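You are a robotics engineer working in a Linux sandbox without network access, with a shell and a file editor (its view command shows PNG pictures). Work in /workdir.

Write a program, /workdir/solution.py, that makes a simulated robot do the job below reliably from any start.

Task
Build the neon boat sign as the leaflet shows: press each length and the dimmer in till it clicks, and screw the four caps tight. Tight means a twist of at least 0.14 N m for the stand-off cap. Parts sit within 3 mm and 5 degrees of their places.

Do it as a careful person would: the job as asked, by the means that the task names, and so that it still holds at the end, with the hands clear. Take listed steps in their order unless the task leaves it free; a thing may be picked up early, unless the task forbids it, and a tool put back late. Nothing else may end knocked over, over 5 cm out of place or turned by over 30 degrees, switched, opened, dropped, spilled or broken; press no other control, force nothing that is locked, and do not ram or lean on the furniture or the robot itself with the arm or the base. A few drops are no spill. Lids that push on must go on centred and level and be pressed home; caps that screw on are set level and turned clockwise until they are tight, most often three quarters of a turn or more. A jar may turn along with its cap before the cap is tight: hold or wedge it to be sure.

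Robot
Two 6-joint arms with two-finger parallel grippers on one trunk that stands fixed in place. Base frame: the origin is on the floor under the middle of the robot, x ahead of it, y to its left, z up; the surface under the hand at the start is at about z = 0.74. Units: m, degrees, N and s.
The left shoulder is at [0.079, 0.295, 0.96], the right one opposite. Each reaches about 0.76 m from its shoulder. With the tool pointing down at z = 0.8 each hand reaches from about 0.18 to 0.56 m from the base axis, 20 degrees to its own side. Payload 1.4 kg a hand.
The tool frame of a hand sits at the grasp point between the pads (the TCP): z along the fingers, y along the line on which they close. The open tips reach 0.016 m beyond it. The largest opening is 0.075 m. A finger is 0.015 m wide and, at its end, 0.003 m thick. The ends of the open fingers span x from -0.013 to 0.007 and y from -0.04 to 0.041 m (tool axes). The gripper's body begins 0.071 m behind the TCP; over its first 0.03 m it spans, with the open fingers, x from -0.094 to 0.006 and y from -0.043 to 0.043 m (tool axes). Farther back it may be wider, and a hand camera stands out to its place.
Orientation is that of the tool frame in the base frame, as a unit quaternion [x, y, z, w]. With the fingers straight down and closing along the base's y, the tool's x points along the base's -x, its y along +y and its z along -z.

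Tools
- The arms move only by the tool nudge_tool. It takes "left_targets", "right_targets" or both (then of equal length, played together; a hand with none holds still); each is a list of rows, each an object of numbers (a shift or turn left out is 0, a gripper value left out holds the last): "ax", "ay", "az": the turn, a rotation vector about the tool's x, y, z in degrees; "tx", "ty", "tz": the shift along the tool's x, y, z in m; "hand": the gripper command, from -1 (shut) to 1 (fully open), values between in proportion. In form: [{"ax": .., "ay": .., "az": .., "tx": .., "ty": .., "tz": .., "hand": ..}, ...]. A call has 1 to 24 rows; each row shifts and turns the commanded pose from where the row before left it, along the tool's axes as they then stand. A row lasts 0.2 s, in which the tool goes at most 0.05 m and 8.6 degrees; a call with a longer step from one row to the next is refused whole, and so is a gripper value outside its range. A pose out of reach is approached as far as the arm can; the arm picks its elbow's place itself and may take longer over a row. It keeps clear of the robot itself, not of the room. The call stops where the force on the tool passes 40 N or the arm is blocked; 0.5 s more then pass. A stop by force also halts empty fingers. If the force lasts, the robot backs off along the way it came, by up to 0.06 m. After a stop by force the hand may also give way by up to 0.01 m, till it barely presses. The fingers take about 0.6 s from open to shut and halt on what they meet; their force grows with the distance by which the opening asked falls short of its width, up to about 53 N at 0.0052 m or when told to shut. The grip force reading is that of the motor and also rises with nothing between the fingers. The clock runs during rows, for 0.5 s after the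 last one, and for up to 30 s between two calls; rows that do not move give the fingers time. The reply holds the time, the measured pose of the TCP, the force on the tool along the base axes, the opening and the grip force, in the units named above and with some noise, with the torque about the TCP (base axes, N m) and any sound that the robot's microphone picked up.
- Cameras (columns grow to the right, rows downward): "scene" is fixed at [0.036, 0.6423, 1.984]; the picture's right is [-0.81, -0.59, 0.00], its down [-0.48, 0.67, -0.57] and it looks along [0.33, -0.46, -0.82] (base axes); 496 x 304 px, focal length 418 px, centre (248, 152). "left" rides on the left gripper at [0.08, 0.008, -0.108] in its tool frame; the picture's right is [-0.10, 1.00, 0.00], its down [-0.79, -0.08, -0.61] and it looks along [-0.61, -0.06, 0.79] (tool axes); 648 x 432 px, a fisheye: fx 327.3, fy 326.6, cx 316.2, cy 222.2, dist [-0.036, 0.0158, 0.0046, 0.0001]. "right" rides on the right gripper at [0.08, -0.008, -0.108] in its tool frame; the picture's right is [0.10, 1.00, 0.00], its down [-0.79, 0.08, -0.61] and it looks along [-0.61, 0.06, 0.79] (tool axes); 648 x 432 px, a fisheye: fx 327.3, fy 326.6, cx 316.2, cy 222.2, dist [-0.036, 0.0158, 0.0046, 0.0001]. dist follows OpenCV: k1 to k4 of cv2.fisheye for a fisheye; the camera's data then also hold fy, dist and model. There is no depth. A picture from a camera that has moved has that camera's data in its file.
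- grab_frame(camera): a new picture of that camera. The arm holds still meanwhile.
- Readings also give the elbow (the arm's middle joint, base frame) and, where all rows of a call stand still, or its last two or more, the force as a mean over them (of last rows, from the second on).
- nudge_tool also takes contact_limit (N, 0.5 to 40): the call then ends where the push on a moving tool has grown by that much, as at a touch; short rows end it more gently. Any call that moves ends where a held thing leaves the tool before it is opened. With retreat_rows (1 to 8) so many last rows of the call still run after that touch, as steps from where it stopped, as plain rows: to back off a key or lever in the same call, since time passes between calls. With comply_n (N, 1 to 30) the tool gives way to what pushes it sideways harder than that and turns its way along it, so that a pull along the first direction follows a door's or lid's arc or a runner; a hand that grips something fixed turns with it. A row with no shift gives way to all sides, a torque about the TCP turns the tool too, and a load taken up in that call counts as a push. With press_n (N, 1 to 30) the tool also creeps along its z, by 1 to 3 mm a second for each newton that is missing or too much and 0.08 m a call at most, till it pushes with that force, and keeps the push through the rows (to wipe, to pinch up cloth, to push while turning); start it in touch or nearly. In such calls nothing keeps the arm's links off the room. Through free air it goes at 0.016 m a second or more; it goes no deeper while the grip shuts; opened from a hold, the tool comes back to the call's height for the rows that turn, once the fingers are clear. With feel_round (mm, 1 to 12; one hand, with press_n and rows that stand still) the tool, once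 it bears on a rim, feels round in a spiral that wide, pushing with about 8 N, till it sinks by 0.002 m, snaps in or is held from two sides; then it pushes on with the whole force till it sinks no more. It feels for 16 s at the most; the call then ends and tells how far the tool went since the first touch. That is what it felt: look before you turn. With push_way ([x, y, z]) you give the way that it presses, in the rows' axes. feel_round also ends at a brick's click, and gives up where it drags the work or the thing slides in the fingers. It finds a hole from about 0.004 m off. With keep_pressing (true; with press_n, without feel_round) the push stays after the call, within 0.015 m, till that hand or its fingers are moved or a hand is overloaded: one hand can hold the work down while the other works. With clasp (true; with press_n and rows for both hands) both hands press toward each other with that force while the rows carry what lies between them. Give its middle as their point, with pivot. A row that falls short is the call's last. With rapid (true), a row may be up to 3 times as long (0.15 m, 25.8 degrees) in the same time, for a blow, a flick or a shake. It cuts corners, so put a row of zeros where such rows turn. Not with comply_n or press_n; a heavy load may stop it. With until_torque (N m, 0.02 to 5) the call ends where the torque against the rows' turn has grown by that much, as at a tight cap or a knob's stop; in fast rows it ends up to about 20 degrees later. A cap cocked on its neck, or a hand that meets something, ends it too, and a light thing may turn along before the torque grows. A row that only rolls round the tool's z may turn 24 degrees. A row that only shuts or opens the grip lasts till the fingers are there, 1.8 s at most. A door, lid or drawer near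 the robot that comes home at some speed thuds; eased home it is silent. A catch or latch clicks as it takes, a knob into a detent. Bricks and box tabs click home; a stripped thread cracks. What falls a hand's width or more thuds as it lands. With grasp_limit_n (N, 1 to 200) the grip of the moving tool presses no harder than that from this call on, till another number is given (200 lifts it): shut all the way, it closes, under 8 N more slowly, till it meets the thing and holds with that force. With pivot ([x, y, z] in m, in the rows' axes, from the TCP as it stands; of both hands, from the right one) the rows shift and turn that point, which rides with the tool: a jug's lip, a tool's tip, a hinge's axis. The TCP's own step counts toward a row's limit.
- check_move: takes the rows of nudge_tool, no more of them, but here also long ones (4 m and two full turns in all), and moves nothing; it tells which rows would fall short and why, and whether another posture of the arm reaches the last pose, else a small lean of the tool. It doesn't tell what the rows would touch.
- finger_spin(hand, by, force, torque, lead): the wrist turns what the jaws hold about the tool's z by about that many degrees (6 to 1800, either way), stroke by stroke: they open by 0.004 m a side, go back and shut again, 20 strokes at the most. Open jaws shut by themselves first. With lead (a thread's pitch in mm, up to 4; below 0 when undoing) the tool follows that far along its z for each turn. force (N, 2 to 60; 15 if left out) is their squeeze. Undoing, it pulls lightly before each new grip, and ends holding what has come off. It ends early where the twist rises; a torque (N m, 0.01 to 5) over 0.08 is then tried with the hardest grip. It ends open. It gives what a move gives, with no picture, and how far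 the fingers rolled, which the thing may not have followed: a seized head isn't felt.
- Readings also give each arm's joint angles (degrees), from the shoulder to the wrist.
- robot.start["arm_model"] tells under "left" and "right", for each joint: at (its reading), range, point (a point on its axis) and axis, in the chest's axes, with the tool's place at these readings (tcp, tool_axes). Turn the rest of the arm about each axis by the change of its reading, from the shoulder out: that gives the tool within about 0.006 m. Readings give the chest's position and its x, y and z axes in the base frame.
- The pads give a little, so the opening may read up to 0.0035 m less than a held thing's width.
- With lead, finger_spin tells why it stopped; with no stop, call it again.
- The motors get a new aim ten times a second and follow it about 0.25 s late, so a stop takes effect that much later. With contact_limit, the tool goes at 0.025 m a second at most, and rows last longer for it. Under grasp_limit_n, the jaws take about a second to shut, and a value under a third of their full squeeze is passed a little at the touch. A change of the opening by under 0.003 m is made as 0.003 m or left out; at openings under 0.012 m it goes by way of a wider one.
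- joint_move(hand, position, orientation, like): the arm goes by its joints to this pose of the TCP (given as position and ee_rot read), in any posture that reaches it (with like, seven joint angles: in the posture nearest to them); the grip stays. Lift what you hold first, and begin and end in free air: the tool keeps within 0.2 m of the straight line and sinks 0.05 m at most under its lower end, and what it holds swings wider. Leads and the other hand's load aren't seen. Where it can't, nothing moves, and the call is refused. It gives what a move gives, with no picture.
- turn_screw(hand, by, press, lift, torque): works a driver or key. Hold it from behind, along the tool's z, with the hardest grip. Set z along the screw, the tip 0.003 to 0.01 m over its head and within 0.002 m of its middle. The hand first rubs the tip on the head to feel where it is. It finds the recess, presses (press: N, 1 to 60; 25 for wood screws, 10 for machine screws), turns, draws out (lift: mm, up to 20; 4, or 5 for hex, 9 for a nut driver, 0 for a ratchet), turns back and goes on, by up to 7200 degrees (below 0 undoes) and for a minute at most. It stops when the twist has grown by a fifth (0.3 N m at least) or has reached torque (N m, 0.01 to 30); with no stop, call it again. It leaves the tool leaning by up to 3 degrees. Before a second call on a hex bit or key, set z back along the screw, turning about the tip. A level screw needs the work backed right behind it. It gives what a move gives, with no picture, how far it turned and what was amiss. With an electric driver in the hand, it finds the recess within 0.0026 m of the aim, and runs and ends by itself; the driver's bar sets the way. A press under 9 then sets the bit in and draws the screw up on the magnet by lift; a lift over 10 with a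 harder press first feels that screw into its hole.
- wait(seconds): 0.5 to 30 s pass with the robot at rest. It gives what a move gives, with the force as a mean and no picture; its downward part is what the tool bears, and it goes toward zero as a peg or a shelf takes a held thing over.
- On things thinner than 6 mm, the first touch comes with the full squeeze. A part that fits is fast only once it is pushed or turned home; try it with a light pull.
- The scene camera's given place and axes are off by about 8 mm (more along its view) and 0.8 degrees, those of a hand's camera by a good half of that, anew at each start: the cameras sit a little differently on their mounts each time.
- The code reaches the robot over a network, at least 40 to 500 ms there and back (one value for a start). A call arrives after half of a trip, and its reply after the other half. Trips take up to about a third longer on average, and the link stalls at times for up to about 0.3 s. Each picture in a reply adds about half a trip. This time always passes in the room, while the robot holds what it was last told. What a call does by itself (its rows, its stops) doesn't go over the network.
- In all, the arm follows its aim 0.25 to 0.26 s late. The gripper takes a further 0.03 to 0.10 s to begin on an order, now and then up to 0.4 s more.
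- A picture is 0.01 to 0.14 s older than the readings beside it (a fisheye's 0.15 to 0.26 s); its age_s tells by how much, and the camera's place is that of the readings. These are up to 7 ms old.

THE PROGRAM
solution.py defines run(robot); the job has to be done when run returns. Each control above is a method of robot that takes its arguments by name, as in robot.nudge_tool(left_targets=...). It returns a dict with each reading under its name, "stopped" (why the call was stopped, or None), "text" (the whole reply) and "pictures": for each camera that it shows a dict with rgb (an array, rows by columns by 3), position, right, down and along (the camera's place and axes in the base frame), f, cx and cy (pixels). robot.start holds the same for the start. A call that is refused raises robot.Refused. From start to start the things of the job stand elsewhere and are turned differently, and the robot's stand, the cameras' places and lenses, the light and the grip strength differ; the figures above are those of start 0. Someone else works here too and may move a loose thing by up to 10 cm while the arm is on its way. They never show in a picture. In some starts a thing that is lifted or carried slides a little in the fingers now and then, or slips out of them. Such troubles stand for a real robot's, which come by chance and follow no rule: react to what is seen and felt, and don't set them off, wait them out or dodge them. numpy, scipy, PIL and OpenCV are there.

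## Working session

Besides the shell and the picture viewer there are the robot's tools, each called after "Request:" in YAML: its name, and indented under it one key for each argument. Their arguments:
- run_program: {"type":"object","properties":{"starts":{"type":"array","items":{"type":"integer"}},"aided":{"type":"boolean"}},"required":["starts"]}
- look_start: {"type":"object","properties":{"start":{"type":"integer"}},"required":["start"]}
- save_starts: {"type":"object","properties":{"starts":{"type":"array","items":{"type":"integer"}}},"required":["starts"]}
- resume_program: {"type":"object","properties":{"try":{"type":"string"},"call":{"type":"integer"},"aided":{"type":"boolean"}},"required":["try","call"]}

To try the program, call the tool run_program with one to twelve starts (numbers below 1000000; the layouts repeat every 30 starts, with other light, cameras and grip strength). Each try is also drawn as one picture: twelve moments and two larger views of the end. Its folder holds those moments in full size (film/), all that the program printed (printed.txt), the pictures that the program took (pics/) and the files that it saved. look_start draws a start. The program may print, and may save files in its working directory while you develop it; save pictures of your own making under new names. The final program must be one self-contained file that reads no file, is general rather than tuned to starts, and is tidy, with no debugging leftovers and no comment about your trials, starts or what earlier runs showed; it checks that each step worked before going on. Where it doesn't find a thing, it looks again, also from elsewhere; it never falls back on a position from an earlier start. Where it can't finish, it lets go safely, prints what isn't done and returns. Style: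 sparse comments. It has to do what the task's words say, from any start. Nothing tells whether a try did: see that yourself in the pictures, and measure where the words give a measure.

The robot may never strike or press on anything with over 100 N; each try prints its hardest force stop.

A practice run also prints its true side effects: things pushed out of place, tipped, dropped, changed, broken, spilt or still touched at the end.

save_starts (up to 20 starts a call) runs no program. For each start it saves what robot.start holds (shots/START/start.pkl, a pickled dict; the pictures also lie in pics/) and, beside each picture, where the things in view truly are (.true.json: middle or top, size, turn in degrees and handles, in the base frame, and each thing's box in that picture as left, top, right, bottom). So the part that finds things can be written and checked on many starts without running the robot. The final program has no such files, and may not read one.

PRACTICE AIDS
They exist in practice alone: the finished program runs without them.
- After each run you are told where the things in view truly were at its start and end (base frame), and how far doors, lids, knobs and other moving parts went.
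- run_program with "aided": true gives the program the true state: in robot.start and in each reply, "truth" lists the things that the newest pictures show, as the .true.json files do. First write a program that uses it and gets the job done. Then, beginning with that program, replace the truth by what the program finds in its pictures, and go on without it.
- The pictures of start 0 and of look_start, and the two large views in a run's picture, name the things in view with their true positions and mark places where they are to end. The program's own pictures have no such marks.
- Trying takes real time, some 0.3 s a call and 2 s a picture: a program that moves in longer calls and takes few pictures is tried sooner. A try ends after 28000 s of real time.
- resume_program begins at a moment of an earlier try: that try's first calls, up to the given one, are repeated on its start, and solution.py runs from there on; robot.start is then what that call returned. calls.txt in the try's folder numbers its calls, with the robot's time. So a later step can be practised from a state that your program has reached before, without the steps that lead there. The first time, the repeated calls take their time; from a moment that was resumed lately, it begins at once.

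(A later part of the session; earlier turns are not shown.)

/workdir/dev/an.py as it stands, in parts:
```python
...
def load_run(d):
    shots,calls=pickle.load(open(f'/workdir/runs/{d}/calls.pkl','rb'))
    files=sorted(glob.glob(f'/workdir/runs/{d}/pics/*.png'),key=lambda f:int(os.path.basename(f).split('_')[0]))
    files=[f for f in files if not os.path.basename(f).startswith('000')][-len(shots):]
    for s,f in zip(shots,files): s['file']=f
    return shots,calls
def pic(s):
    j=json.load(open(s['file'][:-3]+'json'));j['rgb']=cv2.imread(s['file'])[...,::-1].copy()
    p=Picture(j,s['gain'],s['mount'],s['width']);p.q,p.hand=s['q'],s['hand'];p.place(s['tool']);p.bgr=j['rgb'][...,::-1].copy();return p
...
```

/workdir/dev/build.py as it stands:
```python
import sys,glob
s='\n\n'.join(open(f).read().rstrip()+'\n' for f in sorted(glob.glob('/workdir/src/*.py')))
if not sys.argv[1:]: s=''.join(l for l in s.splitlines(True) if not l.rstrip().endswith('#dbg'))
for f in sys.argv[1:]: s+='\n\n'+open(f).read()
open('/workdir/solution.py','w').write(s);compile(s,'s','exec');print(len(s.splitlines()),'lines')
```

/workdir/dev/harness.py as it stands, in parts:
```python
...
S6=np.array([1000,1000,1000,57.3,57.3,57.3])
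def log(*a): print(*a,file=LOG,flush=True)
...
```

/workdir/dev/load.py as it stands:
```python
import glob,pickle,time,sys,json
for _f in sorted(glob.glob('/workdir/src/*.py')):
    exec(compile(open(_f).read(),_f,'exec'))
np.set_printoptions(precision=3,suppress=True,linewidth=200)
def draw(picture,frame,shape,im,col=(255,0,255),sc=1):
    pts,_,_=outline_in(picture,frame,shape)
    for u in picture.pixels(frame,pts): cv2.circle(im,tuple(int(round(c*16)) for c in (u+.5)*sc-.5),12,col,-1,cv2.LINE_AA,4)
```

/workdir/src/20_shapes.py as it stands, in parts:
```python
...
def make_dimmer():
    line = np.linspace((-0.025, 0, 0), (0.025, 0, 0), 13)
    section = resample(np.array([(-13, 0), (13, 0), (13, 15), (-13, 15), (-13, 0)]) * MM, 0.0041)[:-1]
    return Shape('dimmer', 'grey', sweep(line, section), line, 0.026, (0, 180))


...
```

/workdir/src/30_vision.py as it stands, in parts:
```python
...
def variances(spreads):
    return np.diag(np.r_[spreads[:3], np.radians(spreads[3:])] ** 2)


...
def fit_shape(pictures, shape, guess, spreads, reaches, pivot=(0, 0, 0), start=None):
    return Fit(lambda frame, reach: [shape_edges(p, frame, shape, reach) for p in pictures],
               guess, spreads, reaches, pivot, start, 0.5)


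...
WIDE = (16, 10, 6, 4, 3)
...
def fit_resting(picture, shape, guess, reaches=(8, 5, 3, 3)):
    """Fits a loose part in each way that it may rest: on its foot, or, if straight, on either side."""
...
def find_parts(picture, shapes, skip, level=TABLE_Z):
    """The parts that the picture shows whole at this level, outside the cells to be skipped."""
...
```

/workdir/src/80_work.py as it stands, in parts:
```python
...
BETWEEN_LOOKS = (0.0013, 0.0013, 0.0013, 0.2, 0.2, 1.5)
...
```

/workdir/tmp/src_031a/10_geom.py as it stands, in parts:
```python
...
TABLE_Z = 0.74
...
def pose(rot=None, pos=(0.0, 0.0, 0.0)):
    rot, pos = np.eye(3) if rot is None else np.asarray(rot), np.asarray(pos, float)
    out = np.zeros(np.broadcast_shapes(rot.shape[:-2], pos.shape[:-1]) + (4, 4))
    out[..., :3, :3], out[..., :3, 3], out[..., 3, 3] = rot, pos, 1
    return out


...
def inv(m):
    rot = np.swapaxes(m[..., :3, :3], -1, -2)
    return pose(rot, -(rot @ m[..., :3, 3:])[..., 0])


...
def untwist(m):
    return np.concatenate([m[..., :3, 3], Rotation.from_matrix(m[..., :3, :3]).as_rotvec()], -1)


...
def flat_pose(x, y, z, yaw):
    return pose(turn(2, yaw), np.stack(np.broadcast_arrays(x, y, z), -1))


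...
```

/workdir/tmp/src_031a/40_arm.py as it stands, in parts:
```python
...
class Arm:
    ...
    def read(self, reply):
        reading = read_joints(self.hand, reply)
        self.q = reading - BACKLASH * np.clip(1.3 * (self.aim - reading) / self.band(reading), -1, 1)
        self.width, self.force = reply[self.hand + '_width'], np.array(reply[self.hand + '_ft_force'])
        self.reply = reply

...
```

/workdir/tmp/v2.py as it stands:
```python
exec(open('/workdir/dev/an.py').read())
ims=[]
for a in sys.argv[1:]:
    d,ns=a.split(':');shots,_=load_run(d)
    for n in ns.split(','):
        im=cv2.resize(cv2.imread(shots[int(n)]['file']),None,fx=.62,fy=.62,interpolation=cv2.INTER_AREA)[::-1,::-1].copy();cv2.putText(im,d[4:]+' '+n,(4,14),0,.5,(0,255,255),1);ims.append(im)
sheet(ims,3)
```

```bash
cd /workdir; cat > tmp/dc.py <<'E'
exec(open('/workdir/dev/an.py').read())
dim=make_dimmer();ims=[]
for f in sorted(glob.glob('/workdir/runs/0[23]*/log.txt')):
    L=open(f).read().splitlines();d=f.split('/')[-2]
    if not os.path.exists(f[:-7]+'calls.pkl') or int(d[:3])<24: continue
    for i,l in enumerate(L):
        m=re.match(r'  spot (\d+) dimmer (\d+) (\S+)',l)
        if not m: continue
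        shots,_=load_run(d);n=int(m[1])
        try: p,p2=pic(shots[n]),pic(shots[n+1])
        except Exception as e: continue
        found=find_parts(p,[dim],np.zeros((561,281),bool))
        if not found: print(d,n,'old',m[3],'not found');continue
        th=min(found,key=lambda t:t.distance);fit=fit_resting(p,dim,th.pose@flat_pose(.004,.004,0,3),WIDE)[0][1]
        f2=fit_shape([p2],dim,fit.pose,fit.covariance+variances(BETWEEN_LOOKS),(8,5,3))
        print(d,n,'old',m[3],'new %.2f sd %.1f'%(fit.share,1000*np.sqrt(np.trace(fit.covariance[:2,:2]))),'z %.1f'%(1000*(fit.pose[2,3]-TABLE_Z)),'close %.2f %d'%(f2.share,f2.count),untwist(inv(fit.pose)@f2.pose)*S6,'| old',[x for x in L[i:i+3] if x.startswith('  close')][:1])
E
python3 tmp/dc.py | cut -c1-250
```

```text
026_start1 197 old 1.00 not found
026_start10 197 old 0.98 new 1.00 sd 2.4 z 0.6 close 0.95 72 [ 0.85  0.5   0.29 -0.04  0.06 -0.08] | old ['  close 43 0.98 [ 0.44  0.37  0.3  -0.01 -0.08  0.31] open 0.047 z 0.2']
026_start11 219 old 1.00 new 1.00 sd 2.6 z -0.4 close 0.84 64 [-0.62 -0.08 -1.03 -0.02  0.1   0.6 ] | old ['  close 42 0.95 [ 0.31 -0.17 -0.34 -0.   -0.03  0.39] open 0.047 z -1.6']
026_start11 223 old 0.98 new 0.99 sd 2.5 z -0.7 close 0.76 58 [ 0.81  1.73 -1.55 -0.03 -0.03  0.28] | old ['  close 39 0.89 [-0.04 -1.5  -0.91 -0.   -0.08  0.28] open 0.047 z -2.3']
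026_start11 225 old 0.86 new 1.00 sd 3.8 z -1.0 close 0.89 68 [-2.82  2.66  0.03  0.   -0.13 -0.69] | old ['  close 39 0.89 [-2.17  2.52  0.13 -0.01 -0.08 -0.25] open 0.047 z -0.4']
026_start17 188 old 1.00 new 1.00 sd 2.5 z -0.3 close 0.91 69 [ 0.63  0.97 -0.3   0.01 -0.29 -0.21] | old ['  close 41 0.93 [-0.02  0.77  0.42  0.01  0.09 -0.61] open 0.047 z -0.5']
026_start17 205 old 1.00 new 1.00 sd 2.6 z -0.1 close 0.95 72 [-0.53 -0.26  0.44 -0.03 -0.11 -0.35] | old ['  close 39 0.89 [ 0.36 -0.52  0.21  0.01  0.07 -0.25] open 0.047 z -0.6']
026_start20 179 old 1.00 new 1.00 sd 1.6 z -0.2 close 0.99 75 [-0.08  0.58  0.17  0.01 -0.06  0.17] | old ['  close 44 1.00 [ 0.52  0.55 -0.09 -0.03  0.09  0.26] open 0.047 z -0.9']
026_start20 183 old 0.82 new 1.00 sd 0.6 z -1.1 close 1.00 76 [-0.09 -1.3   0.99 -0.02 -0.01  0.19] | old ['  close 42 0.95 [ 0.6   1.36  0.16 -0.    0.02  0.2 ] open 0.047 z -0.7']
026_start26 236 old 0.11 new 0.92 sd 2.5 z -0.4 close 0.89 68 [-1.33 -1.51 -1.07 -0.08 -0.03  0.08] | old []
026_start26 266 old 0.75 new 0.96 sd 4.6 z 0.0 close 0.92 70 [ 1.1   0.4  -2.26 -0.06 -0.01  0.1 ] | old []
026_start26 296 old 0.70 new 0.96 sd 4.9 z -0.7 close 0.84 64 [-0.34  0.08  0.32  0.05 -0.18 -0.32] | old ['  close 53 0.60 [18.82 -4.56 -8.83  3.81 -2.42  2.48] open 0.03920198457574854 z 3.2']
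026_start26 300 old 0.98 not found
026_start28 167 old 0.00 new 1.00 sd 2.0 z -0.2 close 1.00 76 [ 1.64  0.39 -0.62  0.02 -0.02  0.11] | old []
026_start28 168 old 1.00 new 1.00 sd 0.2 z -0.4 close 0.99 75 [-0.69 -0.63  0.17  0.03  0.02 -0.07] | old ['  close 41 0.93 [-1.71 -0.66 -0.68 -0.    0.01 -0.06] open 0.047 z -1.0']
026_start28 172 old 1.00 new 0.96 sd 1.8 z -0.3 close 0.97 74 [ 1.01 -1.06 -0.65 -0.01 -0.36  0.6 ] | old ['  close 42 0.95 [-0.96  0.91 -0.23 -0.01 -0.08  0.95] open 0.047 z -1.4']
026_start5 264 old 0.75 not found
030_start26 48 old 0.25 new 0.89 sd 1.8 z -1.8 close 0.89 68 [-0.04 -0.69  0.3  -0.04 -0.08 -0.09] | old []
```

```bash
cd /workdir; grep -B4 -A2 "spot 197 dimmer" runs/026_start1/log.txt | cut -c1-200; grep -B4 -A2 "spot 300 dimmer" runs/026_start26/log.txt | cut -c1-200; python3 tmp/v2.py 026_start1:197 026_start26:300 026_start5:264
```

```text
  PRESSED gull True
checkpoint c699 call 699 t 1446.8
MOVE dimmer right cost 2.9 seat None from [0.53 0.05 0.74] to [-0.15  0.06] hold [-12.5    0.    22.49] tilt 33 t 1446.8 call 699
  ways [2.7]
  spot 197 dimmer 44 1.00 sd 2.5 [-0.46  2.73 -1.16 -0.01  0.04 -0.04]
  close 43 0.98 [ 0.42 -0.05 -0.57  0.   -0.03 -0.36] open 0.047 z -1.7
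  grip miss [-0.92  0.05  0.49 -2.33 -1.16 -0.69]
  search 298 [0.67 0.05] [('dimmer', array([0.67, 0.05, 0.74]))] [([0.666, 0.051, 0.75], 4.0, 0)]
  search 299 [0.67 0.05] [('dimmer', array([0.67, 0.05, 0.74]))] [([0.666, 0.051, 0.75], 4.0, 0)]
MOVE dimmer left cost 15.4 carry [0.61 0.14] from [0.67 0.05 0.74] to [-0.15  0.06] hold [24.31  5.64 22.49] tilt 50 t 2668.4 call 977
  ways [22.2]
  spot 300 dimmer 43 0.98 sd 4.4 [ 3.67  0.3   0.43  0.   -0.05  1.75]
  close 38 0.86 [-0.09 -0.65  0.09 -0.01 -0.14 -1.84] open 0.034999999999999996 z 0.5
  grip miss [-1.   -2.75 -0.29  0.97  0.72  0.3 ]
```

View /workdir/tmp/m.png

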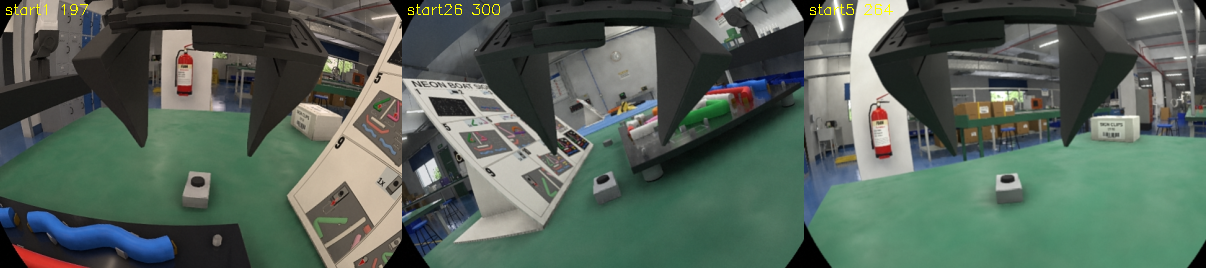

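```bash
cd /workdir; python3 dev/build.py dev/harness.py dev/x14.py; cp -r src tmp/src_031
```

```text
2639 lines
```

Request:
run_program:
  starts: [0,4,7,11,13,17,19,22,26,15,20,16]
  aided: true

```text
start 0: the program ran to its end; ended at 654 s after 327 calls; force stops 0; side effects: none; picture: runs/031_start0/film.png
truly, at the start (base frame, m): sign backboard middle [0.495, -0.05, 0.758], turned -90.0 degrees; neon wave middle [0.399, -0.376, 0.748], turned -92.0 degrees; neon wave middle [0.662, -0.372, 0.748], turned 89.0 degrees; neon hull middle [0.308, 0.091, 0.748], turned -84.0 degrees; neon deck line middle [0.458, 0.213, 0.746], turned -102.0 degrees; neon mast middle [0.41, 0.268, 0.748], turned 5.0 degrees; neon pennant middle [0.743, 0.376, 0.746], turned 158.0 degrees; neon mainsail middle [0.554, 0.204, 0.748], turned -88.0 degrees; neon jib middle [0.534, 0.327, 0.748], turned -88.0 degrees; neon sun middle [0.605, -0.577, 0.748], turned 45.0 degrees; neon horizon middle [0.397, -0.584, 0.746], turned 77.0 degrees; long neon gleam middle [0.649, 0.191, 0.746], turned 115.0 degrees; short neon gleam middle [0.553, 0.428, 0.746], turned 7.0 degrees; neon gull middle [0.455, -0.283, 0.748], turned -98.0 degrees; neon gull middle [0.517, -0.362, 0.748], turned 102.0 degrees; dimmer middle [0.337, 0.258, 0.75], turned 63.0 degrees
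truly, at the end (base frame, m): sign backboard middle [0.495, -0.05, 0.758], turned -90.0 degrees; neon wave middle [0.399, -0.376, 0.748], turned -92.0 degrees; neon wave middle [0.662, -0.372, 0.748], turned 89.0 degrees; neon hull middle [0.308, 0.091, 0.748], turned -84.0 degrees; neon deck line middle [0.458, 0.213, 0.746], turned -102.0 degrees; neon mast middle [0.543, 0.01, 0.776], turned 90.0 degrees; neon pennant middle [0.608, -0.025, 0.776], turned 91.0 degrees; neon mainsail middle [0.554, 0.204, 0.748], turned -88.0 degrees; neon jib middle [0.534, 0.327, 0.748], turned -88.0 degrees; neon sun middle [0.605, -0.577, 0.748], turned 45.0 degrees; neon horizon middle [0.397, -0.584, 0.746], turned 77.0 degrees; long neon gleam middle [0.649, 0.191, 0.746], turned 115.0 degrees; short neon gleam middle [0.417, -0.158, 0.776], turned -89.0 degrees; neon gull middle [0.455, -0.283, 0.748], turned -98.0 degrees; neon gull middle [0.517, -0.362, 0.748], turned 102.0 degrees; dimmer middle [0.553, 0.1, 0.779], turned 90.0 degrees

start 4: the program ran to its end; ended at 484 s after 297 calls; force stops 0; side effects: none; picture: runs/031_start4/film.png
truly, at the start (base frame, m): sign backboard middle [0.499, -0.045, 0.758], turned -92.0 degrees; neon wave middle [0.326, -0.534, 0.748], turned 94.0 degrees; neon wave middle [0.358, -0.364, 0.748], turned -55.0 degrees; neon hull middle [0.343, 0.287, 0.748], turned -83.0 degrees; neon deck line middle [0.508, 0.257, 0.746], turned 81.0 degrees; neon mast middle [0.404, 0.236, 0.748], turned 2.0 degrees; neon pennant middle [0.402, 0.423, 0.746], turned 83.0 degrees; neon mainsail middle [0.607, 0.462, 0.748], turned -36.0 degrees; neon jib middle [0.642, 0.233, 0.748], turned -10.0 degrees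; neon sun middle [0.722, -0.385, 0.748], turned -69.0 degrees; neon horizon middle [0.542, -0.493, 0.746], turned 179.0 degrees; long neon gleam middle [0.511, 0.422, 0.746], turned 106.0 degrees; short neon gleam middle [0.325, 0.464, 0.746], turned 143.0 degrees; neon gull middle [0.311, -0.177, 0.748], turned -66.0 degrees; neon gull middle [0.423, -0.571, 0.748], turned -137.0 degrees; dimmer middle [0.449, 0.483, 0.75], turned -49.0 degrees
truly, at the end (base frame, m): sign backboard middle [0.499, -0.045, 0.758], turned -92.0 degrees; neon wave middle [0.326, -0.534, 0.748], turned 94.0 degrees; neon wave middle [0.358, -0.364, 0.748], turned -55.0 degrees; neon hull middle [0.343, 0.287, 0.748], turned -83.0 degrees; neon deck line middle [0.508, 0.257, 0.746], turned 81.0 degrees; neon mast middle [0.55, 0.013, 0.776], turned 88.0 degrees; neon pennant middle [0.613, -0.025, 0.776], turned 89.0 degrees; neon mainsail middle [0.607, 0.462, 0.748], turned -36.0 degrees; neon jib middle [0.642, 0.233, 0.748], turned -10.0 degrees; neon sun middle [0.722, -0.385, 0.748], turned -69.0 degrees; neon horizon middle [0.542, -0.493, 0.746], turned 179.0 degrees; long neon gleam middle [0.511, 0.422, 0.746], turned 106.0 degrees; short neon gleam middle [0.417, -0.15, 0.776], turned 87.0 degrees; neon gull middle [0.569, -0.16, 0.776], turned -92.0 degrees; neon gull middle [0.597, -0.102, 0.776], turned -93.0 degrees; dimmer middle [0.449, 0.483, 0.75], turned -49.0 degrees

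start 7: the program ran to its end; ended at 615 s after 411 calls; force stops 0; side effects: none; picture: runs/031_start7/film.png
truly, at the start (base frame, m): sign backboard middle [0.499, -0.05, 0.758], turned -90.0 degrees; neon wave middle [0.362, -0.345, 0.748], turned -83.0 degrees; neon wave middle [0.597, -0.412, 0.748], turned -172.0 degrees; neon hull middle [0.36, 0.275, 0.748], turned 71.0 degrees; neon deck line middle [0.324, -0.057, 0.746], turned 81.0 degrees; neon mast middle [0.54, 0.443, 0.746], turned 79.0 degrees; neon pennant middle [0.389, 0.49, 0.746], turned 61.0 degrees; neon mainsail middle [0.531, 0.209, 0.748], turned -85.0 degrees; neon jib middle [0.544, 0.327, 0.748], turned -6.0 degrees; neon sun middle [0.464, -0.382, 0.748], turned -117.0 degrees; neon horizon middle [0.342, -0.555, 0.746], turned -128.0 degrees; long neon gleam middle [0.653, 0.174, 0.746], turned -157.0 degrees; short neon gleam middle [0.373, 0.414, 0.746], turned 63.0 degrees; neon gull middle [0.371, -0.455, 0.748], turned 24.0 degrees; neon gull middle [0.515, -0.485, 0.748], turned -25.0 degrees; dimmer middle [0.674, 0.374, 0.75], turned 94.0 degrees
truly, at the end (base frame, m): sign backboard middle [0.499, -0.05, 0.758], turned -90.0 degrees; neon wave middle [0.362, -0.345, 0.748], turned -83.0 degrees; neon wave middle [0.597, -0.412, 0.748], turned -172.0 degrees; neon hull middle [0.36, 0.275, 0.748], turned 71.0 degrees; neon deck line middle [0.324, -0.057, 0.746], turned 81.0 degrees; neon mast middle [0.548, 0.01, 0.776], turned -90.0 degrees; neon pennant middle [0.613, -0.025, 0.776], turned 91.0 degrees; neon mainsail middle [0.531, 0.209, 0.748], turned -85.0 degrees; neon jib middle [0.544, 0.327, 0.748], turned -6.0 degrees;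 neon sun middle [0.464, -0.382, 0.748], turned -117.0 degrees; neon horizon middle [0.342, -0.555, 0.746], turned -128.0 degrees; long neon gleam middle [0.653, 0.174, 0.746], turned -157.0 degrees; short neon gleam middle [0.421, -0.157, 0.776], turned 89.0 degrees; neon gull middle [0.6, -0.102, 0.776], turned -90.0 degrees; neon gull middle [0.573, -0.162, 0.776], turned -91.0 degrees; dimmer middle [0.674, 0.374, 0.75], turned 94.0 degrees

start 11: the program ran to its end; ended at 404 s after 278 calls; force stops 0; side effects: none; picture: runs/031_start11/film.png
truly, at the start (base frame, m): sign backboard middle [0.532, 0.013, 0.758], turned -93.0 degrees; neon wave middle [0.337, -0.063, 0.748], turned 98.0 degrees; neon wave middle [0.414, -0.366, 0.748], turned -168.0 degrees; neon hull middle [0.344, 0.318, 0.748], turned -72.0 degrees; neon deck line middle [0.595, 0.47, 0.746], turned -99.0 degrees; neon mast middle [0.391, 0.546, 0.746], turned 47.0 degrees; neon pennant middle [0.509, 0.419, 0.746], turned -112.0 degrees; neon mainsail middle [0.689, 0.314, 0.748], turned -60.0 degrees; neon jib middle [0.538, 0.315, 0.748], turned 92.0 degrees; neon sun middle [0.641, -0.235, 0.748], turned -173.0 degrees; neon horizon middle [0.361, -0.261, 0.746], turned -156.0 degrees; long neon gleam middle [0.338, 0.095, 0.746], turned -84.0 degrees; short neon gleam middle [0.449, 0.444, 0.746], turned -31.0 degrees; neon gull middle [0.55, -0.456, 0.748], turned 79.0 degrees; neon gull middle [0.6, -0.38, 0.748], turned -117.0 degrees; dimmer middle [0.433, 0.31, 0.75], turned -174.0 degrees
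truly, at the end (base frame, m): sign backboard middle [0.532, 0.013, 0.758], turned -93.0 degrees; neon wave middle [0.337, -0.063, 0.748], turned 98.0 degrees; neon wave middle [0.414, -0.366, 0.748], turned -168.0 degrees; neon hull middle [0.344, 0.318, 0.748], turned -72.0 degrees; neon deck line middle [0.595, 0.47, 0.746], turned -99.0 degrees; neon mast middle [0.583, 0.07, 0.776], turned -93.0 degrees; neon pennant middle [0.646, 0.031, 0.776], turned -93.0 degrees; neon mainsail middle [0.689, 0.314, 0.748], turned -60.0 degrees; neon jib middle [0.538, 0.315, 0.748], turned 92.0 degrees; neon sun middle [0.641, -0.235, 0.748], turned -173.0 degrees; neon horizon middle [0.361, -0.261, 0.746], turned -156.0 degrees; long neon gleam middle [0.338, 0.095, 0.746], turned -84.0 degrees; short neon gleam middle [0.448, -0.091, 0.776], turned -92.0 degrees; neon gull middle [0.629, -0.045, 0.776], turned -94.0 degrees; neon gull middle [0.6, -0.103, 0.776], turned -92.0 degrees; dimmer middle [0.433, 0.31, 0.75], turned -174.0 degrees

start 13: the program ran to its end; ended at 433 s after 258 calls; force stops 0; side effects: none; picture: runs/031_start13/film.png
truly, at the start (base frame, m): sign backboard middle [0.495, -0.05, 0.758], turned -90.0 degrees; neon wave middle [0.346, -0.315, 0.748], turned -95.0 degrees; neon wave middle [0.392, -0.362, 0.748], turned -91.0 degrees; neon hull middle [0.312, 0.249, 0.748], turned -116.0 degrees; neon deck line middle [0.465, 0.206, 0.748], turned -121.0 degrees; neon mast middle [0.406, 0.226, 0.748], turned -3.0 degrees; neon pennant middle [0.383, 0.398, 0.746], turned 30.0 degrees; neon mainsail middle [0.585, 0.186, 0.748], turned -94.0 degrees; neon jib middle [0.5, 0.413, 0.748], turned 161.0 degrees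; neon sun middle [0.635, -0.371, 0.748], turned 177.0 degrees; neon horizon middle [0.441, -0.337, 0.748], turned -82.0 degrees; long neon gleam middle [0.678, 0.344, 0.746], turned -168.0 degrees; short neon gleam middle [0.319, 0.101, 0.746], turned -140.0 degrees; neon gull middle [0.608, -0.274, 0.748], turned -9.0 degrees; neon gull middle [0.531, -0.418, 0.748], turned 129.0 degrees; dimmer middle [0.554, 0.268, 0.75], turned 46.0 degrees
truly, at the end (base frame, m): sign backboard middle [0.495, -0.05, 0.758], turned -90.0 degrees; neon wave middle [0.346, -0.315, 0.748], turned -95.0 degrees; neon wave middle [0.392, -0.362, 0.748], turned -91.0 degrees; neon hull middle [0.312, 0.249, 0.748], turned -116.0 degrees; neon deck line middle [0.465, 0.206, 0.748], turned -121.0 degrees; neon mast middle [0.543, 0.01, 0.776], turned 90.0 degrees; neon mainsail middle [0.585, 0.186, 0.748], turned -94.0 degrees; neon jib middle [0.5, 0.413, 0.748], turned 161.0 degrees; neon sun middle [0.635, -0.371, 0.748], turned 177.0 degrees; neon horizon middle [0.441, -0.337, 0.748], turned -82.0 degrees; short neon gleam middle [0.417, -0.158, 0.776], turned -91.0 degrees; neon gull middle [0.608, -0.274, 0.748], turned -9.0 degrees; neon gull middle [0.531, -0.418, 0.748], turned 129.0 degrees; dimmer middle [0.553, 0.1, 0.779], turned 91.0 degrees; stand-off cap middle [0.698, -0.314, 0.746], turned 90.0 degrees; stand-off cap middle [0.504, -0.544, 0.746], turned -59.0 degrees

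start 17: the program ran to its end; ended at 565 s after 311 calls; force stops 0; side effects: none; picture: runs/031_start17/film.png
truly, at the start (base frame, m): sign backboard middle [0.509, -0.038, 0.758], turned -89.0 degrees; neon wave middle [0.318, -0.305, 0.748], turned -90.0 degrees; neon wave middle [0.383, -0.335, 0.748], turned -79.0 degrees; neon hull middle [0.339, 0.254, 0.748], turned -91.0 degrees; neon deck line middle [0.712, 0.185, 0.746], turned -117.0 degrees; neon mast middle [0.404, 0.28, 0.748], turned 19.0 degrees; neon pennant middle [0.396, 0.419, 0.746], turned 157.0 degrees; neon mainsail middle [0.543, 0.219, 0.748], turned -12.0 degrees; neon jib middle [0.589, 0.431, 0.748], turned 94.0 degrees; neon sun middle [0.615, -0.337, 0.748], turned -56.0 degrees; neon horizon middle [0.707, -0.46, 0.746], turned 121.0 degrees; long neon gleam middle [0.461, 0.437, 0.746], turned -60.0 degrees; short neon gleam middle [0.539, 0.356, 0.746], turned 49.0 degrees; neon gull middle [0.418, -0.557, 0.748], turned -135.0 degrees; neon gull middle [0.474, -0.428, 0.748], turned 61.0 degrees; dimmer middle [0.481, 0.335, 0.75], turned -176.0 degrees
truly, at the end (base frame, m): sign backboard middle [0.509, -0.038, 0.758], turned -89.0 degrees; neon wave middle [0.318, -0.305, 0.748], turned -90.0 degrees; neon wave middle [0.383, -0.335, 0.748], turned -79.0 degrees; neon hull middle [0.339, 0.254, 0.748], turned -91.0 degrees; neon deck line middle [0.467, 0.021, 0.776], turned 91.0 degrees; neon mast middle [0.556, 0.023, 0.776], turned 91.0 degrees; neon pennant middle [0.621, -0.011, 0.776], turned 92.0 degrees; neon mainsail middle [0.543, 0.219, 0.748], turned -12.0 degrees; neon jib middle [0.589, 0.431, 0.748], turned 94.0 degrees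; neon sun middle [0.615, -0.337, 0.748], turned -56.0 degrees; neon horizon middle [0.489, -0.147, 0.776], turned -89.0 degrees; long neon gleam middle [0.461, 0.437, 0.746], turned -60.0 degrees; neon gull middle [0.418, -0.557, 0.748], turned -135.0 degrees; neon gull middle [0.474, -0.428, 0.748], turned 61.0 degrees; dimmer middle [0.481, 0.335, 0.75], turned -176.0 degrees; stand-off cap middle [0.519, -0.266, 0.746], turned -162.0 degrees

start 19: the program ran to its end; ended at 661 s after 367 calls; force stops 0; side effects: none; picture: runs/031_start19/film.png
truly, at the start (base frame, m): sign backboard middle [0.485, -0.16, 0.758], turned -88.0 degrees; neon wave middle [0.326, -0.42, 0.748], turned -113.0 degrees; neon wave middle [0.395, -0.452, 0.748], turned -94.0 degrees; neon hull middle [0.339, 0.17, 0.748], turned -77.0 degrees; neon deck line middle [0.446, 0.248, 0.746], turned 170.0 degrees; neon mast middle [0.411, 0.142, 0.748], turned 10.0 degrees; neon pennant middle [0.415, 0.33, 0.746], turned 150.0 degrees; neon mainsail middle [0.505, 0.09, 0.748], turned -76.0 degrees; neon jib middle [0.586, 0.397, 0.748], turned -34.0 degrees; neon sun middle [0.476, -0.457, 0.748], turned -121.0 degrees; neon horizon middle [0.744, -0.476, 0.746], turned -139.0 degrees; long neon gleam middle [0.546, 0.245, 0.746], turned 101.0 degrees; short neon gleam middle [0.34, 0.348, 0.746], turned -56.0 degrees; neon gull middle [0.541, -0.623, 0.748], turned 104.0 degrees; neon gull middle [0.368, -0.558, 0.748], turned 89.0 degrees; dimmer middle [0.607, 0.291, 0.75], turned -87.0 degrees
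truly, at the end (base frame, m): sign backboard middle [0.485, -0.16, 0.758], turned -88.0 degrees; neon wave middle [0.326, -0.42, 0.748], turned -113.0 degrees; neon wave middle [0.395, -0.452, 0.748], turned -94.0 degrees; neon hull middle [0.339, 0.17, 0.748], turned -77.0 degrees; neon deck line middle [0.446, 0.248, 0.746], turned 170.0 degrees; neon mast middle [0.531, -0.098, 0.776], turned -88.0 degrees; neon pennant middle [0.597, -0.131, 0.776], turned 92.0 degrees; neon mainsail middle [0.505, 0.09, 0.748], turned -76.0 degrees; neon jib middle [0.586, 0.397, 0.748], turned -34.0 degrees; neon sun middle [0.476, -0.457, 0.748], turned -121.0 degrees; neon horizon middle [0.467, -0.269, 0.776], turned -88.0 degrees; long neon gleam middle [0.546, 0.245, 0.746], turned 101.0 degrees; short neon gleam middle [0.34, 0.348, 0.746], turned -56.0 degrees; neon gull middle [0.541, -0.623, 0.748], turned 104.0 degrees; neon gull middle [0.368, -0.558, 0.748], turned 89.0 degrees; dimmer middle [0.607, 0.291, 0.75], turned -87.0 degrees

start 22: the program ran to its end; ended at 630 s after 346 calls; force stops 2, the hardest at 40 N; side effects: none; picture: runs/031_start22/film.png
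truly, at the start (base frame, m): sign backboard middle [0.514, -0.169, 0.758], turned -91.0 degrees; neon wave middle [0.328, -0.461, 0.748], turned -101.0 degrees; neon wave middle [0.607, -0.603, 0.748], turned -81.0 degrees; neon hull middle [0.394, 0.185, 0.748], turned -100.0 degrees; neon deck line middle [0.46, 0.113, 0.748], turned -83.0 degrees; neon mast middle [0.462, 0.332, 0.746], turned -173.0 degrees; neon pennant middle [0.739, 0.147, 0.746], turned -131.0 degrees; neon mainsail middle [0.544, 0.122, 0.748], turned -90.0 degrees; neon jib middle [0.649, 0.333, 0.748], turned 179.0 degrees; neon sun middle [0.451, -0.454, 0.748], turned -120.0 degrees; neon horizon middle [0.686, -0.481, 0.746], turned -5.0 degrees; long neon gleam middle [0.657, 0.156, 0.746], turned 4.0 degrees; short neon gleam middle [0.401, 0.325, 0.746], turned 74.0 degrees; neon gull middle [0.421, -0.712, 0.748], turned -137.0 degrees; neon gull middle [0.402, -0.555, 0.748], turned 2.0 degrees; dimmer middle [0.555, 0.263, 0.75], turned 32.0 degrees
truly, at the end (base frame, m): sign backboard middle [0.514, -0.169, 0.758], turned -91.0 degrees; neon wave middle [0.328, -0.461, 0.748], turned -101.0 degrees; neon wave middle [0.607, -0.603, 0.748], turned -81.0 degrees; neon hull middle [0.394, 0.185, 0.748], turned -100.0 degrees; neon deck line middle [0.46, 0.113, 0.748], turned -83.0 degrees; neon mast middle [0.563, -0.109, 0.776], turned 89.0 degrees; neon pennant middle [0.627, -0.145, 0.776], turned -92.0 degrees; neon mainsail middle [0.544, 0.122, 0.748], turned -90.0 degrees; neon jib middle [0.649, 0.333, 0.748], turned 179.0 degrees; neon sun middle [0.451, -0.454, 0.748], turned -120.0 degrees; neon horizon middle [0.686, -0.481, 0.746], turned -5.0 degrees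; long neon gleam middle [0.315, -0.05, 0.746], turned -90.0 degrees; neon gull middle [0.421, -0.712, 0.748], turned -137.0 degrees; neon gull middle [0.402, -0.555, 0.748], turned 2.0 degrees; dimmer middle [0.574, -0.019, 0.779], turned 90.0 degrees; stand-off cap middle [0.337, -0.592, 0.746], turned -87.0 degrees

start 26: the program ran to its end; ended at 631 s after 316 calls; force stops 0; side effects: none; picture: runs/031_start26/film.png
truly, at the start (base frame, m): sign backboard middle [0.495, -0.1, 0.758], turned -90.0 degrees; neon wave middle [0.513, -0.384, 0.748], turned -106.0 degrees; neon wave middle [0.323, -0.132, 0.748], turned -88.0 degrees; neon hull middle [0.356, 0.184, 0.748], turned -91.0 degrees; neon deck line middle [0.545, 0.432, 0.746], turned 90.0 degrees; neon mast middle [0.451, 0.207, 0.746], turned 169.0 degrees; neon pennant middle [0.324, 0.023, 0.746], turned 16.0 degrees; neon mainsail middle [0.55, 0.14, 0.748], turned -98.0 degrees; neon jib middle [0.547, 0.266, 0.748], turned 115.0 degrees; neon sun middle [0.408, -0.364, 0.748], turned 93.0 degrees; neon horizon middle [0.68, -0.401, 0.746], turned 47.0 degrees; long neon gleam middle [0.713, 0.261, 0.746], turned 85.0 degrees; short neon gleam middle [0.421, 0.363, 0.746], turned 166.0 degrees; neon gull middle [0.356, -0.47, 0.748], turned -51.0 degrees; neon gull middle [0.368, -0.58, 0.748], turned -170.0 degrees; dimmer middle [0.661, 0.05, 0.75], turned -4.0 degrees
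truly, at the end (base frame, m): sign backboard middle [0.495, -0.1, 0.758], turned -90.0 degrees; neon wave middle [0.513, -0.384, 0.748], turned -106.0 degrees; neon wave middle [0.323, -0.132, 0.748], turned -88.0 degrees; neon hull middle [0.356, 0.184, 0.748], turned -91.0 degrees; neon deck line middle [0.545, 0.432, 0.746], turned 90.0 degrees; neon mast middle [0.543, -0.04, 0.776], turned 90.0 degrees; neon pennant middle [0.608, -0.075, 0.776], turned -91.0 degrees; neon mainsail middle [0.55, 0.14, 0.748], turned -98.0 degrees; neon jib middle [0.546, 0.267, 0.748], turned 115.0 degrees; neon sun middle [0.408, -0.364, 0.748], turned 93.0 degrees; neon horizon middle [0.68, -0.401, 0.746], turned 47.0 degrees; long neon gleam middle [0.445, -0.208, 0.776], turned 89.0 degrees; short neon gleam middle [0.421, 0.363, 0.746], turned 166.0 degrees; neon gull middle [0.356, -0.47, 0.748], turned -51.0 degrees; neon gull middle [0.368, -0.58, 0.748], turned -170.0 degrees; dimmer middle [0.553, 0.05, 0.779], turned 88.0 degrees

start 15: the program ran to its end; ended at 352 s after 230 calls; force stops 0; side effects: none; picture: runs/031_start15/film.png
truly, at the start (base frame, m): sign backboard middle [0.405, -0.141, 0.758], turned -87.0 degrees; neon wave middle [0.308, -0.409, 0.748], turned 89.0 degrees; neon wave middle [0.632, -0.465, 0.748], turned -116.0 degrees; neon hull middle [0.272, 0.189, 0.748], turned -88.0 degrees; neon deck line middle [0.382, 0.147, 0.748], turned -83.0 degrees; neon mast middle [0.317, 0.157, 0.748], turned 1.0 degrees; neon pennant middle [0.476, 0.275, 0.746], turned 139.0 degrees; neon mainsail middle [0.527, 0.103, 0.748], turned -90.0 degrees; neon jib middle [0.695, 0.261, 0.748], turned -66.0 degrees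; neon sun middle [0.738, -0.537, 0.748], turned -104.0 degrees; neon horizon middle [0.514, -0.605, 0.746], turned -162.0 degrees; long neon gleam middle [0.484, 0.185, 0.746], turned 170.0 degrees; short neon gleam middle [0.407, 0.375, 0.746], turned -127.0 degrees; neon gull middle [0.37, -0.681, 0.748], turned -108.0 degrees; neon gull middle [0.365, -0.602, 0.748], turned 59.0 degrees; dimmer middle [0.633, 0.115, 0.75], turned 6.0 degrees
truly, at the end (base frame, m): sign backboard middle [0.405, -0.141, 0.758], turned -87.0 degrees; neon wave middle [0.308, -0.409, 0.748], turned 89.0 degrees; neon wave middle [0.632, -0.465, 0.748], turned -116.0 degrees; neon hull middle [0.272, 0.189, 0.748], turned -88.0 degrees; neon deck line middle [0.382, 0.147, 0.748], turned -83.0 degrees; neon jib middle [0.695, 0.261, 0.748], turned -66.0 degrees; neon sun middle [0.43, -0.248, 0.776], turned -86.0 degrees; neon horizon middle [0.514, -0.605, 0.746], turned -162.0 degrees; short neon gleam middle [0.333, -0.254, 0.776], turned 94.0 degrees; neon gull middle [0.37, -0.681, 0.748], turned -108.0 degrees; neon gull middle [0.365, -0.602, 0.748], turned 59.0 degrees; dimmer middle [0.633, 0.115, 0.75], turned 6.0 degrees; stand-off cap middle [0.56, -0.674, 0.746], turned 29.0 degrees; stand-off cap middle [0.486, -0.477, 0.746], turned 66.0 degrees; stand-off cap middle [0.341, -0.532, 0.746], turned 82.0 degrees; stand-off cap middle [0.38, -0.479, 0.746], turned -167.0 degrees

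start 20: the program ran to its end; ended at 385 s after 203 calls; force stops 0; side effects: none; picture: runs/031_start20/film.png
truly, at the start (base frame, m): sign backboard middle [0.405, -0.137, 0.758], turned 85.0 degrees; neon wave middle [0.356, -0.429, 0.748], turned -5.0 degrees; neon wave middle [0.315, -0.537, 0.748], turned -101.0 degrees; neon hull middle [0.407, 0.436, 0.748], turned -11.0 degrees; neon deck line middle [0.351, 0.369, 0.746], turned 171.0 degrees; neon mast middle [0.291, 0.144, 0.746], turned 165.0 degrees; neon pennant middle [0.6, 0.239, 0.746], turned 15.0 degrees; neon mainsail middle [0.592, 0.134, 0.748], turned -61.0 degrees; neon jib middle [0.409, 0.271, 0.748], turned -90.0 degrees; neon sun middle [0.757, -0.347, 0.748], turned 164.0 degrees; neon horizon middle [0.306, -0.367, 0.746], turned -5.0 degrees; long neon gleam middle [0.409, 0.185, 0.746], turned 72.0 degrees; short neon gleam middle [0.317, 0.301, 0.746], turned 0.0 degrees; neon gull middle [0.465, -0.626, 0.748], turned 50.0 degrees; neon gull middle [0.489, -0.503, 0.748], turned 9.0 degrees; dimmer middle [0.567, 0.326, 0.75], turned -24.0 degrees
truly, at the end (base frame, m): sign backboard middle [0.405, -0.137, 0.758], turned 85.0 degrees; neon wave middle [0.356, -0.429, 0.748], turned -5.0 degrees; neon wave middle [0.315, -0.537, 0.748], turned -101.0 degrees; neon hull middle [0.407, 0.436, 0.748], turned -11.0 degrees; neon deck line middle [0.351, 0.369, 0.746], turned 171.0 degrees; neon mast middle [0.352, -0.193, 0.776], turned -95.0 degrees; neon pennant middle [0.29, -0.152, 0.776], turned -95.0 degrees; neon mainsail middle [0.592, 0.134, 0.748], turned -61.0 degrees; neon jib middle [0.409, 0.271, 0.748], turned -90.0 degrees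; neon sun middle [0.397, -0.028, 0.776], turned 84.0 degrees; neon horizon middle [0.306, -0.367, 0.746], turned -5.0 degrees; long neon gleam middle [0.409, 0.185, 0.746], turned 72.0 degrees; neon gull middle [0.465, -0.626, 0.748], turned 50.0 degrees; neon gull middle [0.489, -0.503, 0.748], turned 9.0 degrees; dimmer middle [0.567, 0.326, 0.75], turned -24.0 degrees; stand-off cap middle [0.486, -0.42, 0.746], turned -157.0 degrees

start 16: the program ran to its end; ended at 500 s after 291 calls; force stops 0; side effects: none; picture: runs/031_start16/film.png
truly, at the start (base frame, m): sign backboard middle [0.507, -0.169, 0.758], turned -83.0 degrees; neon wave middle [0.308, -0.404, 0.748], turned 79.0 degrees; neon wave middle [0.564, -0.489, 0.748], turned 90.0 degrees; neon hull middle [0.352, 0.136, 0.748], turned -88.0 degrees; neon deck line middle [0.477, 0.147, 0.748], turned -84.0 degrees; neon mast middle [0.537, 0.38, 0.746], turned 80.0 degrees; neon pennant middle [0.424, 0.062, 0.746], turned -33.0 degrees; neon mainsail middle [0.571, 0.101, 0.748], turned -65.0 degrees; neon jib middle [0.539, 0.26, 0.748], turned 101.0 degrees; neon sun middle [0.473, -0.705, 0.748], turned 47.0 degrees; neon horizon middle [0.438, -0.525, 0.746], turned 102.0 degrees; long neon gleam middle [0.72, 0.138, 0.746], turned -23.0 degrees; short neon gleam middle [0.337, 0.262, 0.746], turned -3.0 degrees; neon gull middle [0.657, -0.504, 0.748], turned -46.0 degrees; neon gull middle [0.628, -0.648, 0.748], turned -35.0 degrees; dimmer middle [0.432, 0.262, 0.75], turned 131.0 degrees
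truly, at the end (base frame, m): sign backboard middle [0.507, -0.169, 0.758], turned -83.0 degrees; neon wave middle [0.308, -0.404, 0.748], turned 79.0 degrees; neon wave middle [0.564, -0.489, 0.748], turned 90.0 degrees; neon hull middle [0.352, 0.136, 0.748], turned -88.0 degrees; neon deck line middle [0.477, 0.147, 0.748], turned -84.0 degrees; neon mast middle [0.537, 0.38, 0.746], turned 80.0 degrees; neon pennant middle [0.616, -0.131, 0.776], turned -83.0 degrees; neon mainsail middle [0.571, 0.101, 0.748], turned -65.0 degrees; neon jib middle [0.539, 0.26, 0.748], turned 101.0 degrees; neon sun middle [0.473, -0.705, 0.748], turned 47.0 degrees; neon horizon middle [0.438, -0.525, 0.746], turned 102.0 degrees; long neon gleam middle [0.47, -0.282, 0.776], turned 97.0 degrees; short neon gleam middle [0.442, -0.286, 0.776], turned 97.0 degrees; neon gull middle [0.594, -0.272, 0.776], turned -84.0 degrees; neon gull middle [0.613, -0.209, 0.776], turned -83.0 degrees; dimmer middle [0.432, 0.262, 0.75], turned 131.0 degrees
```

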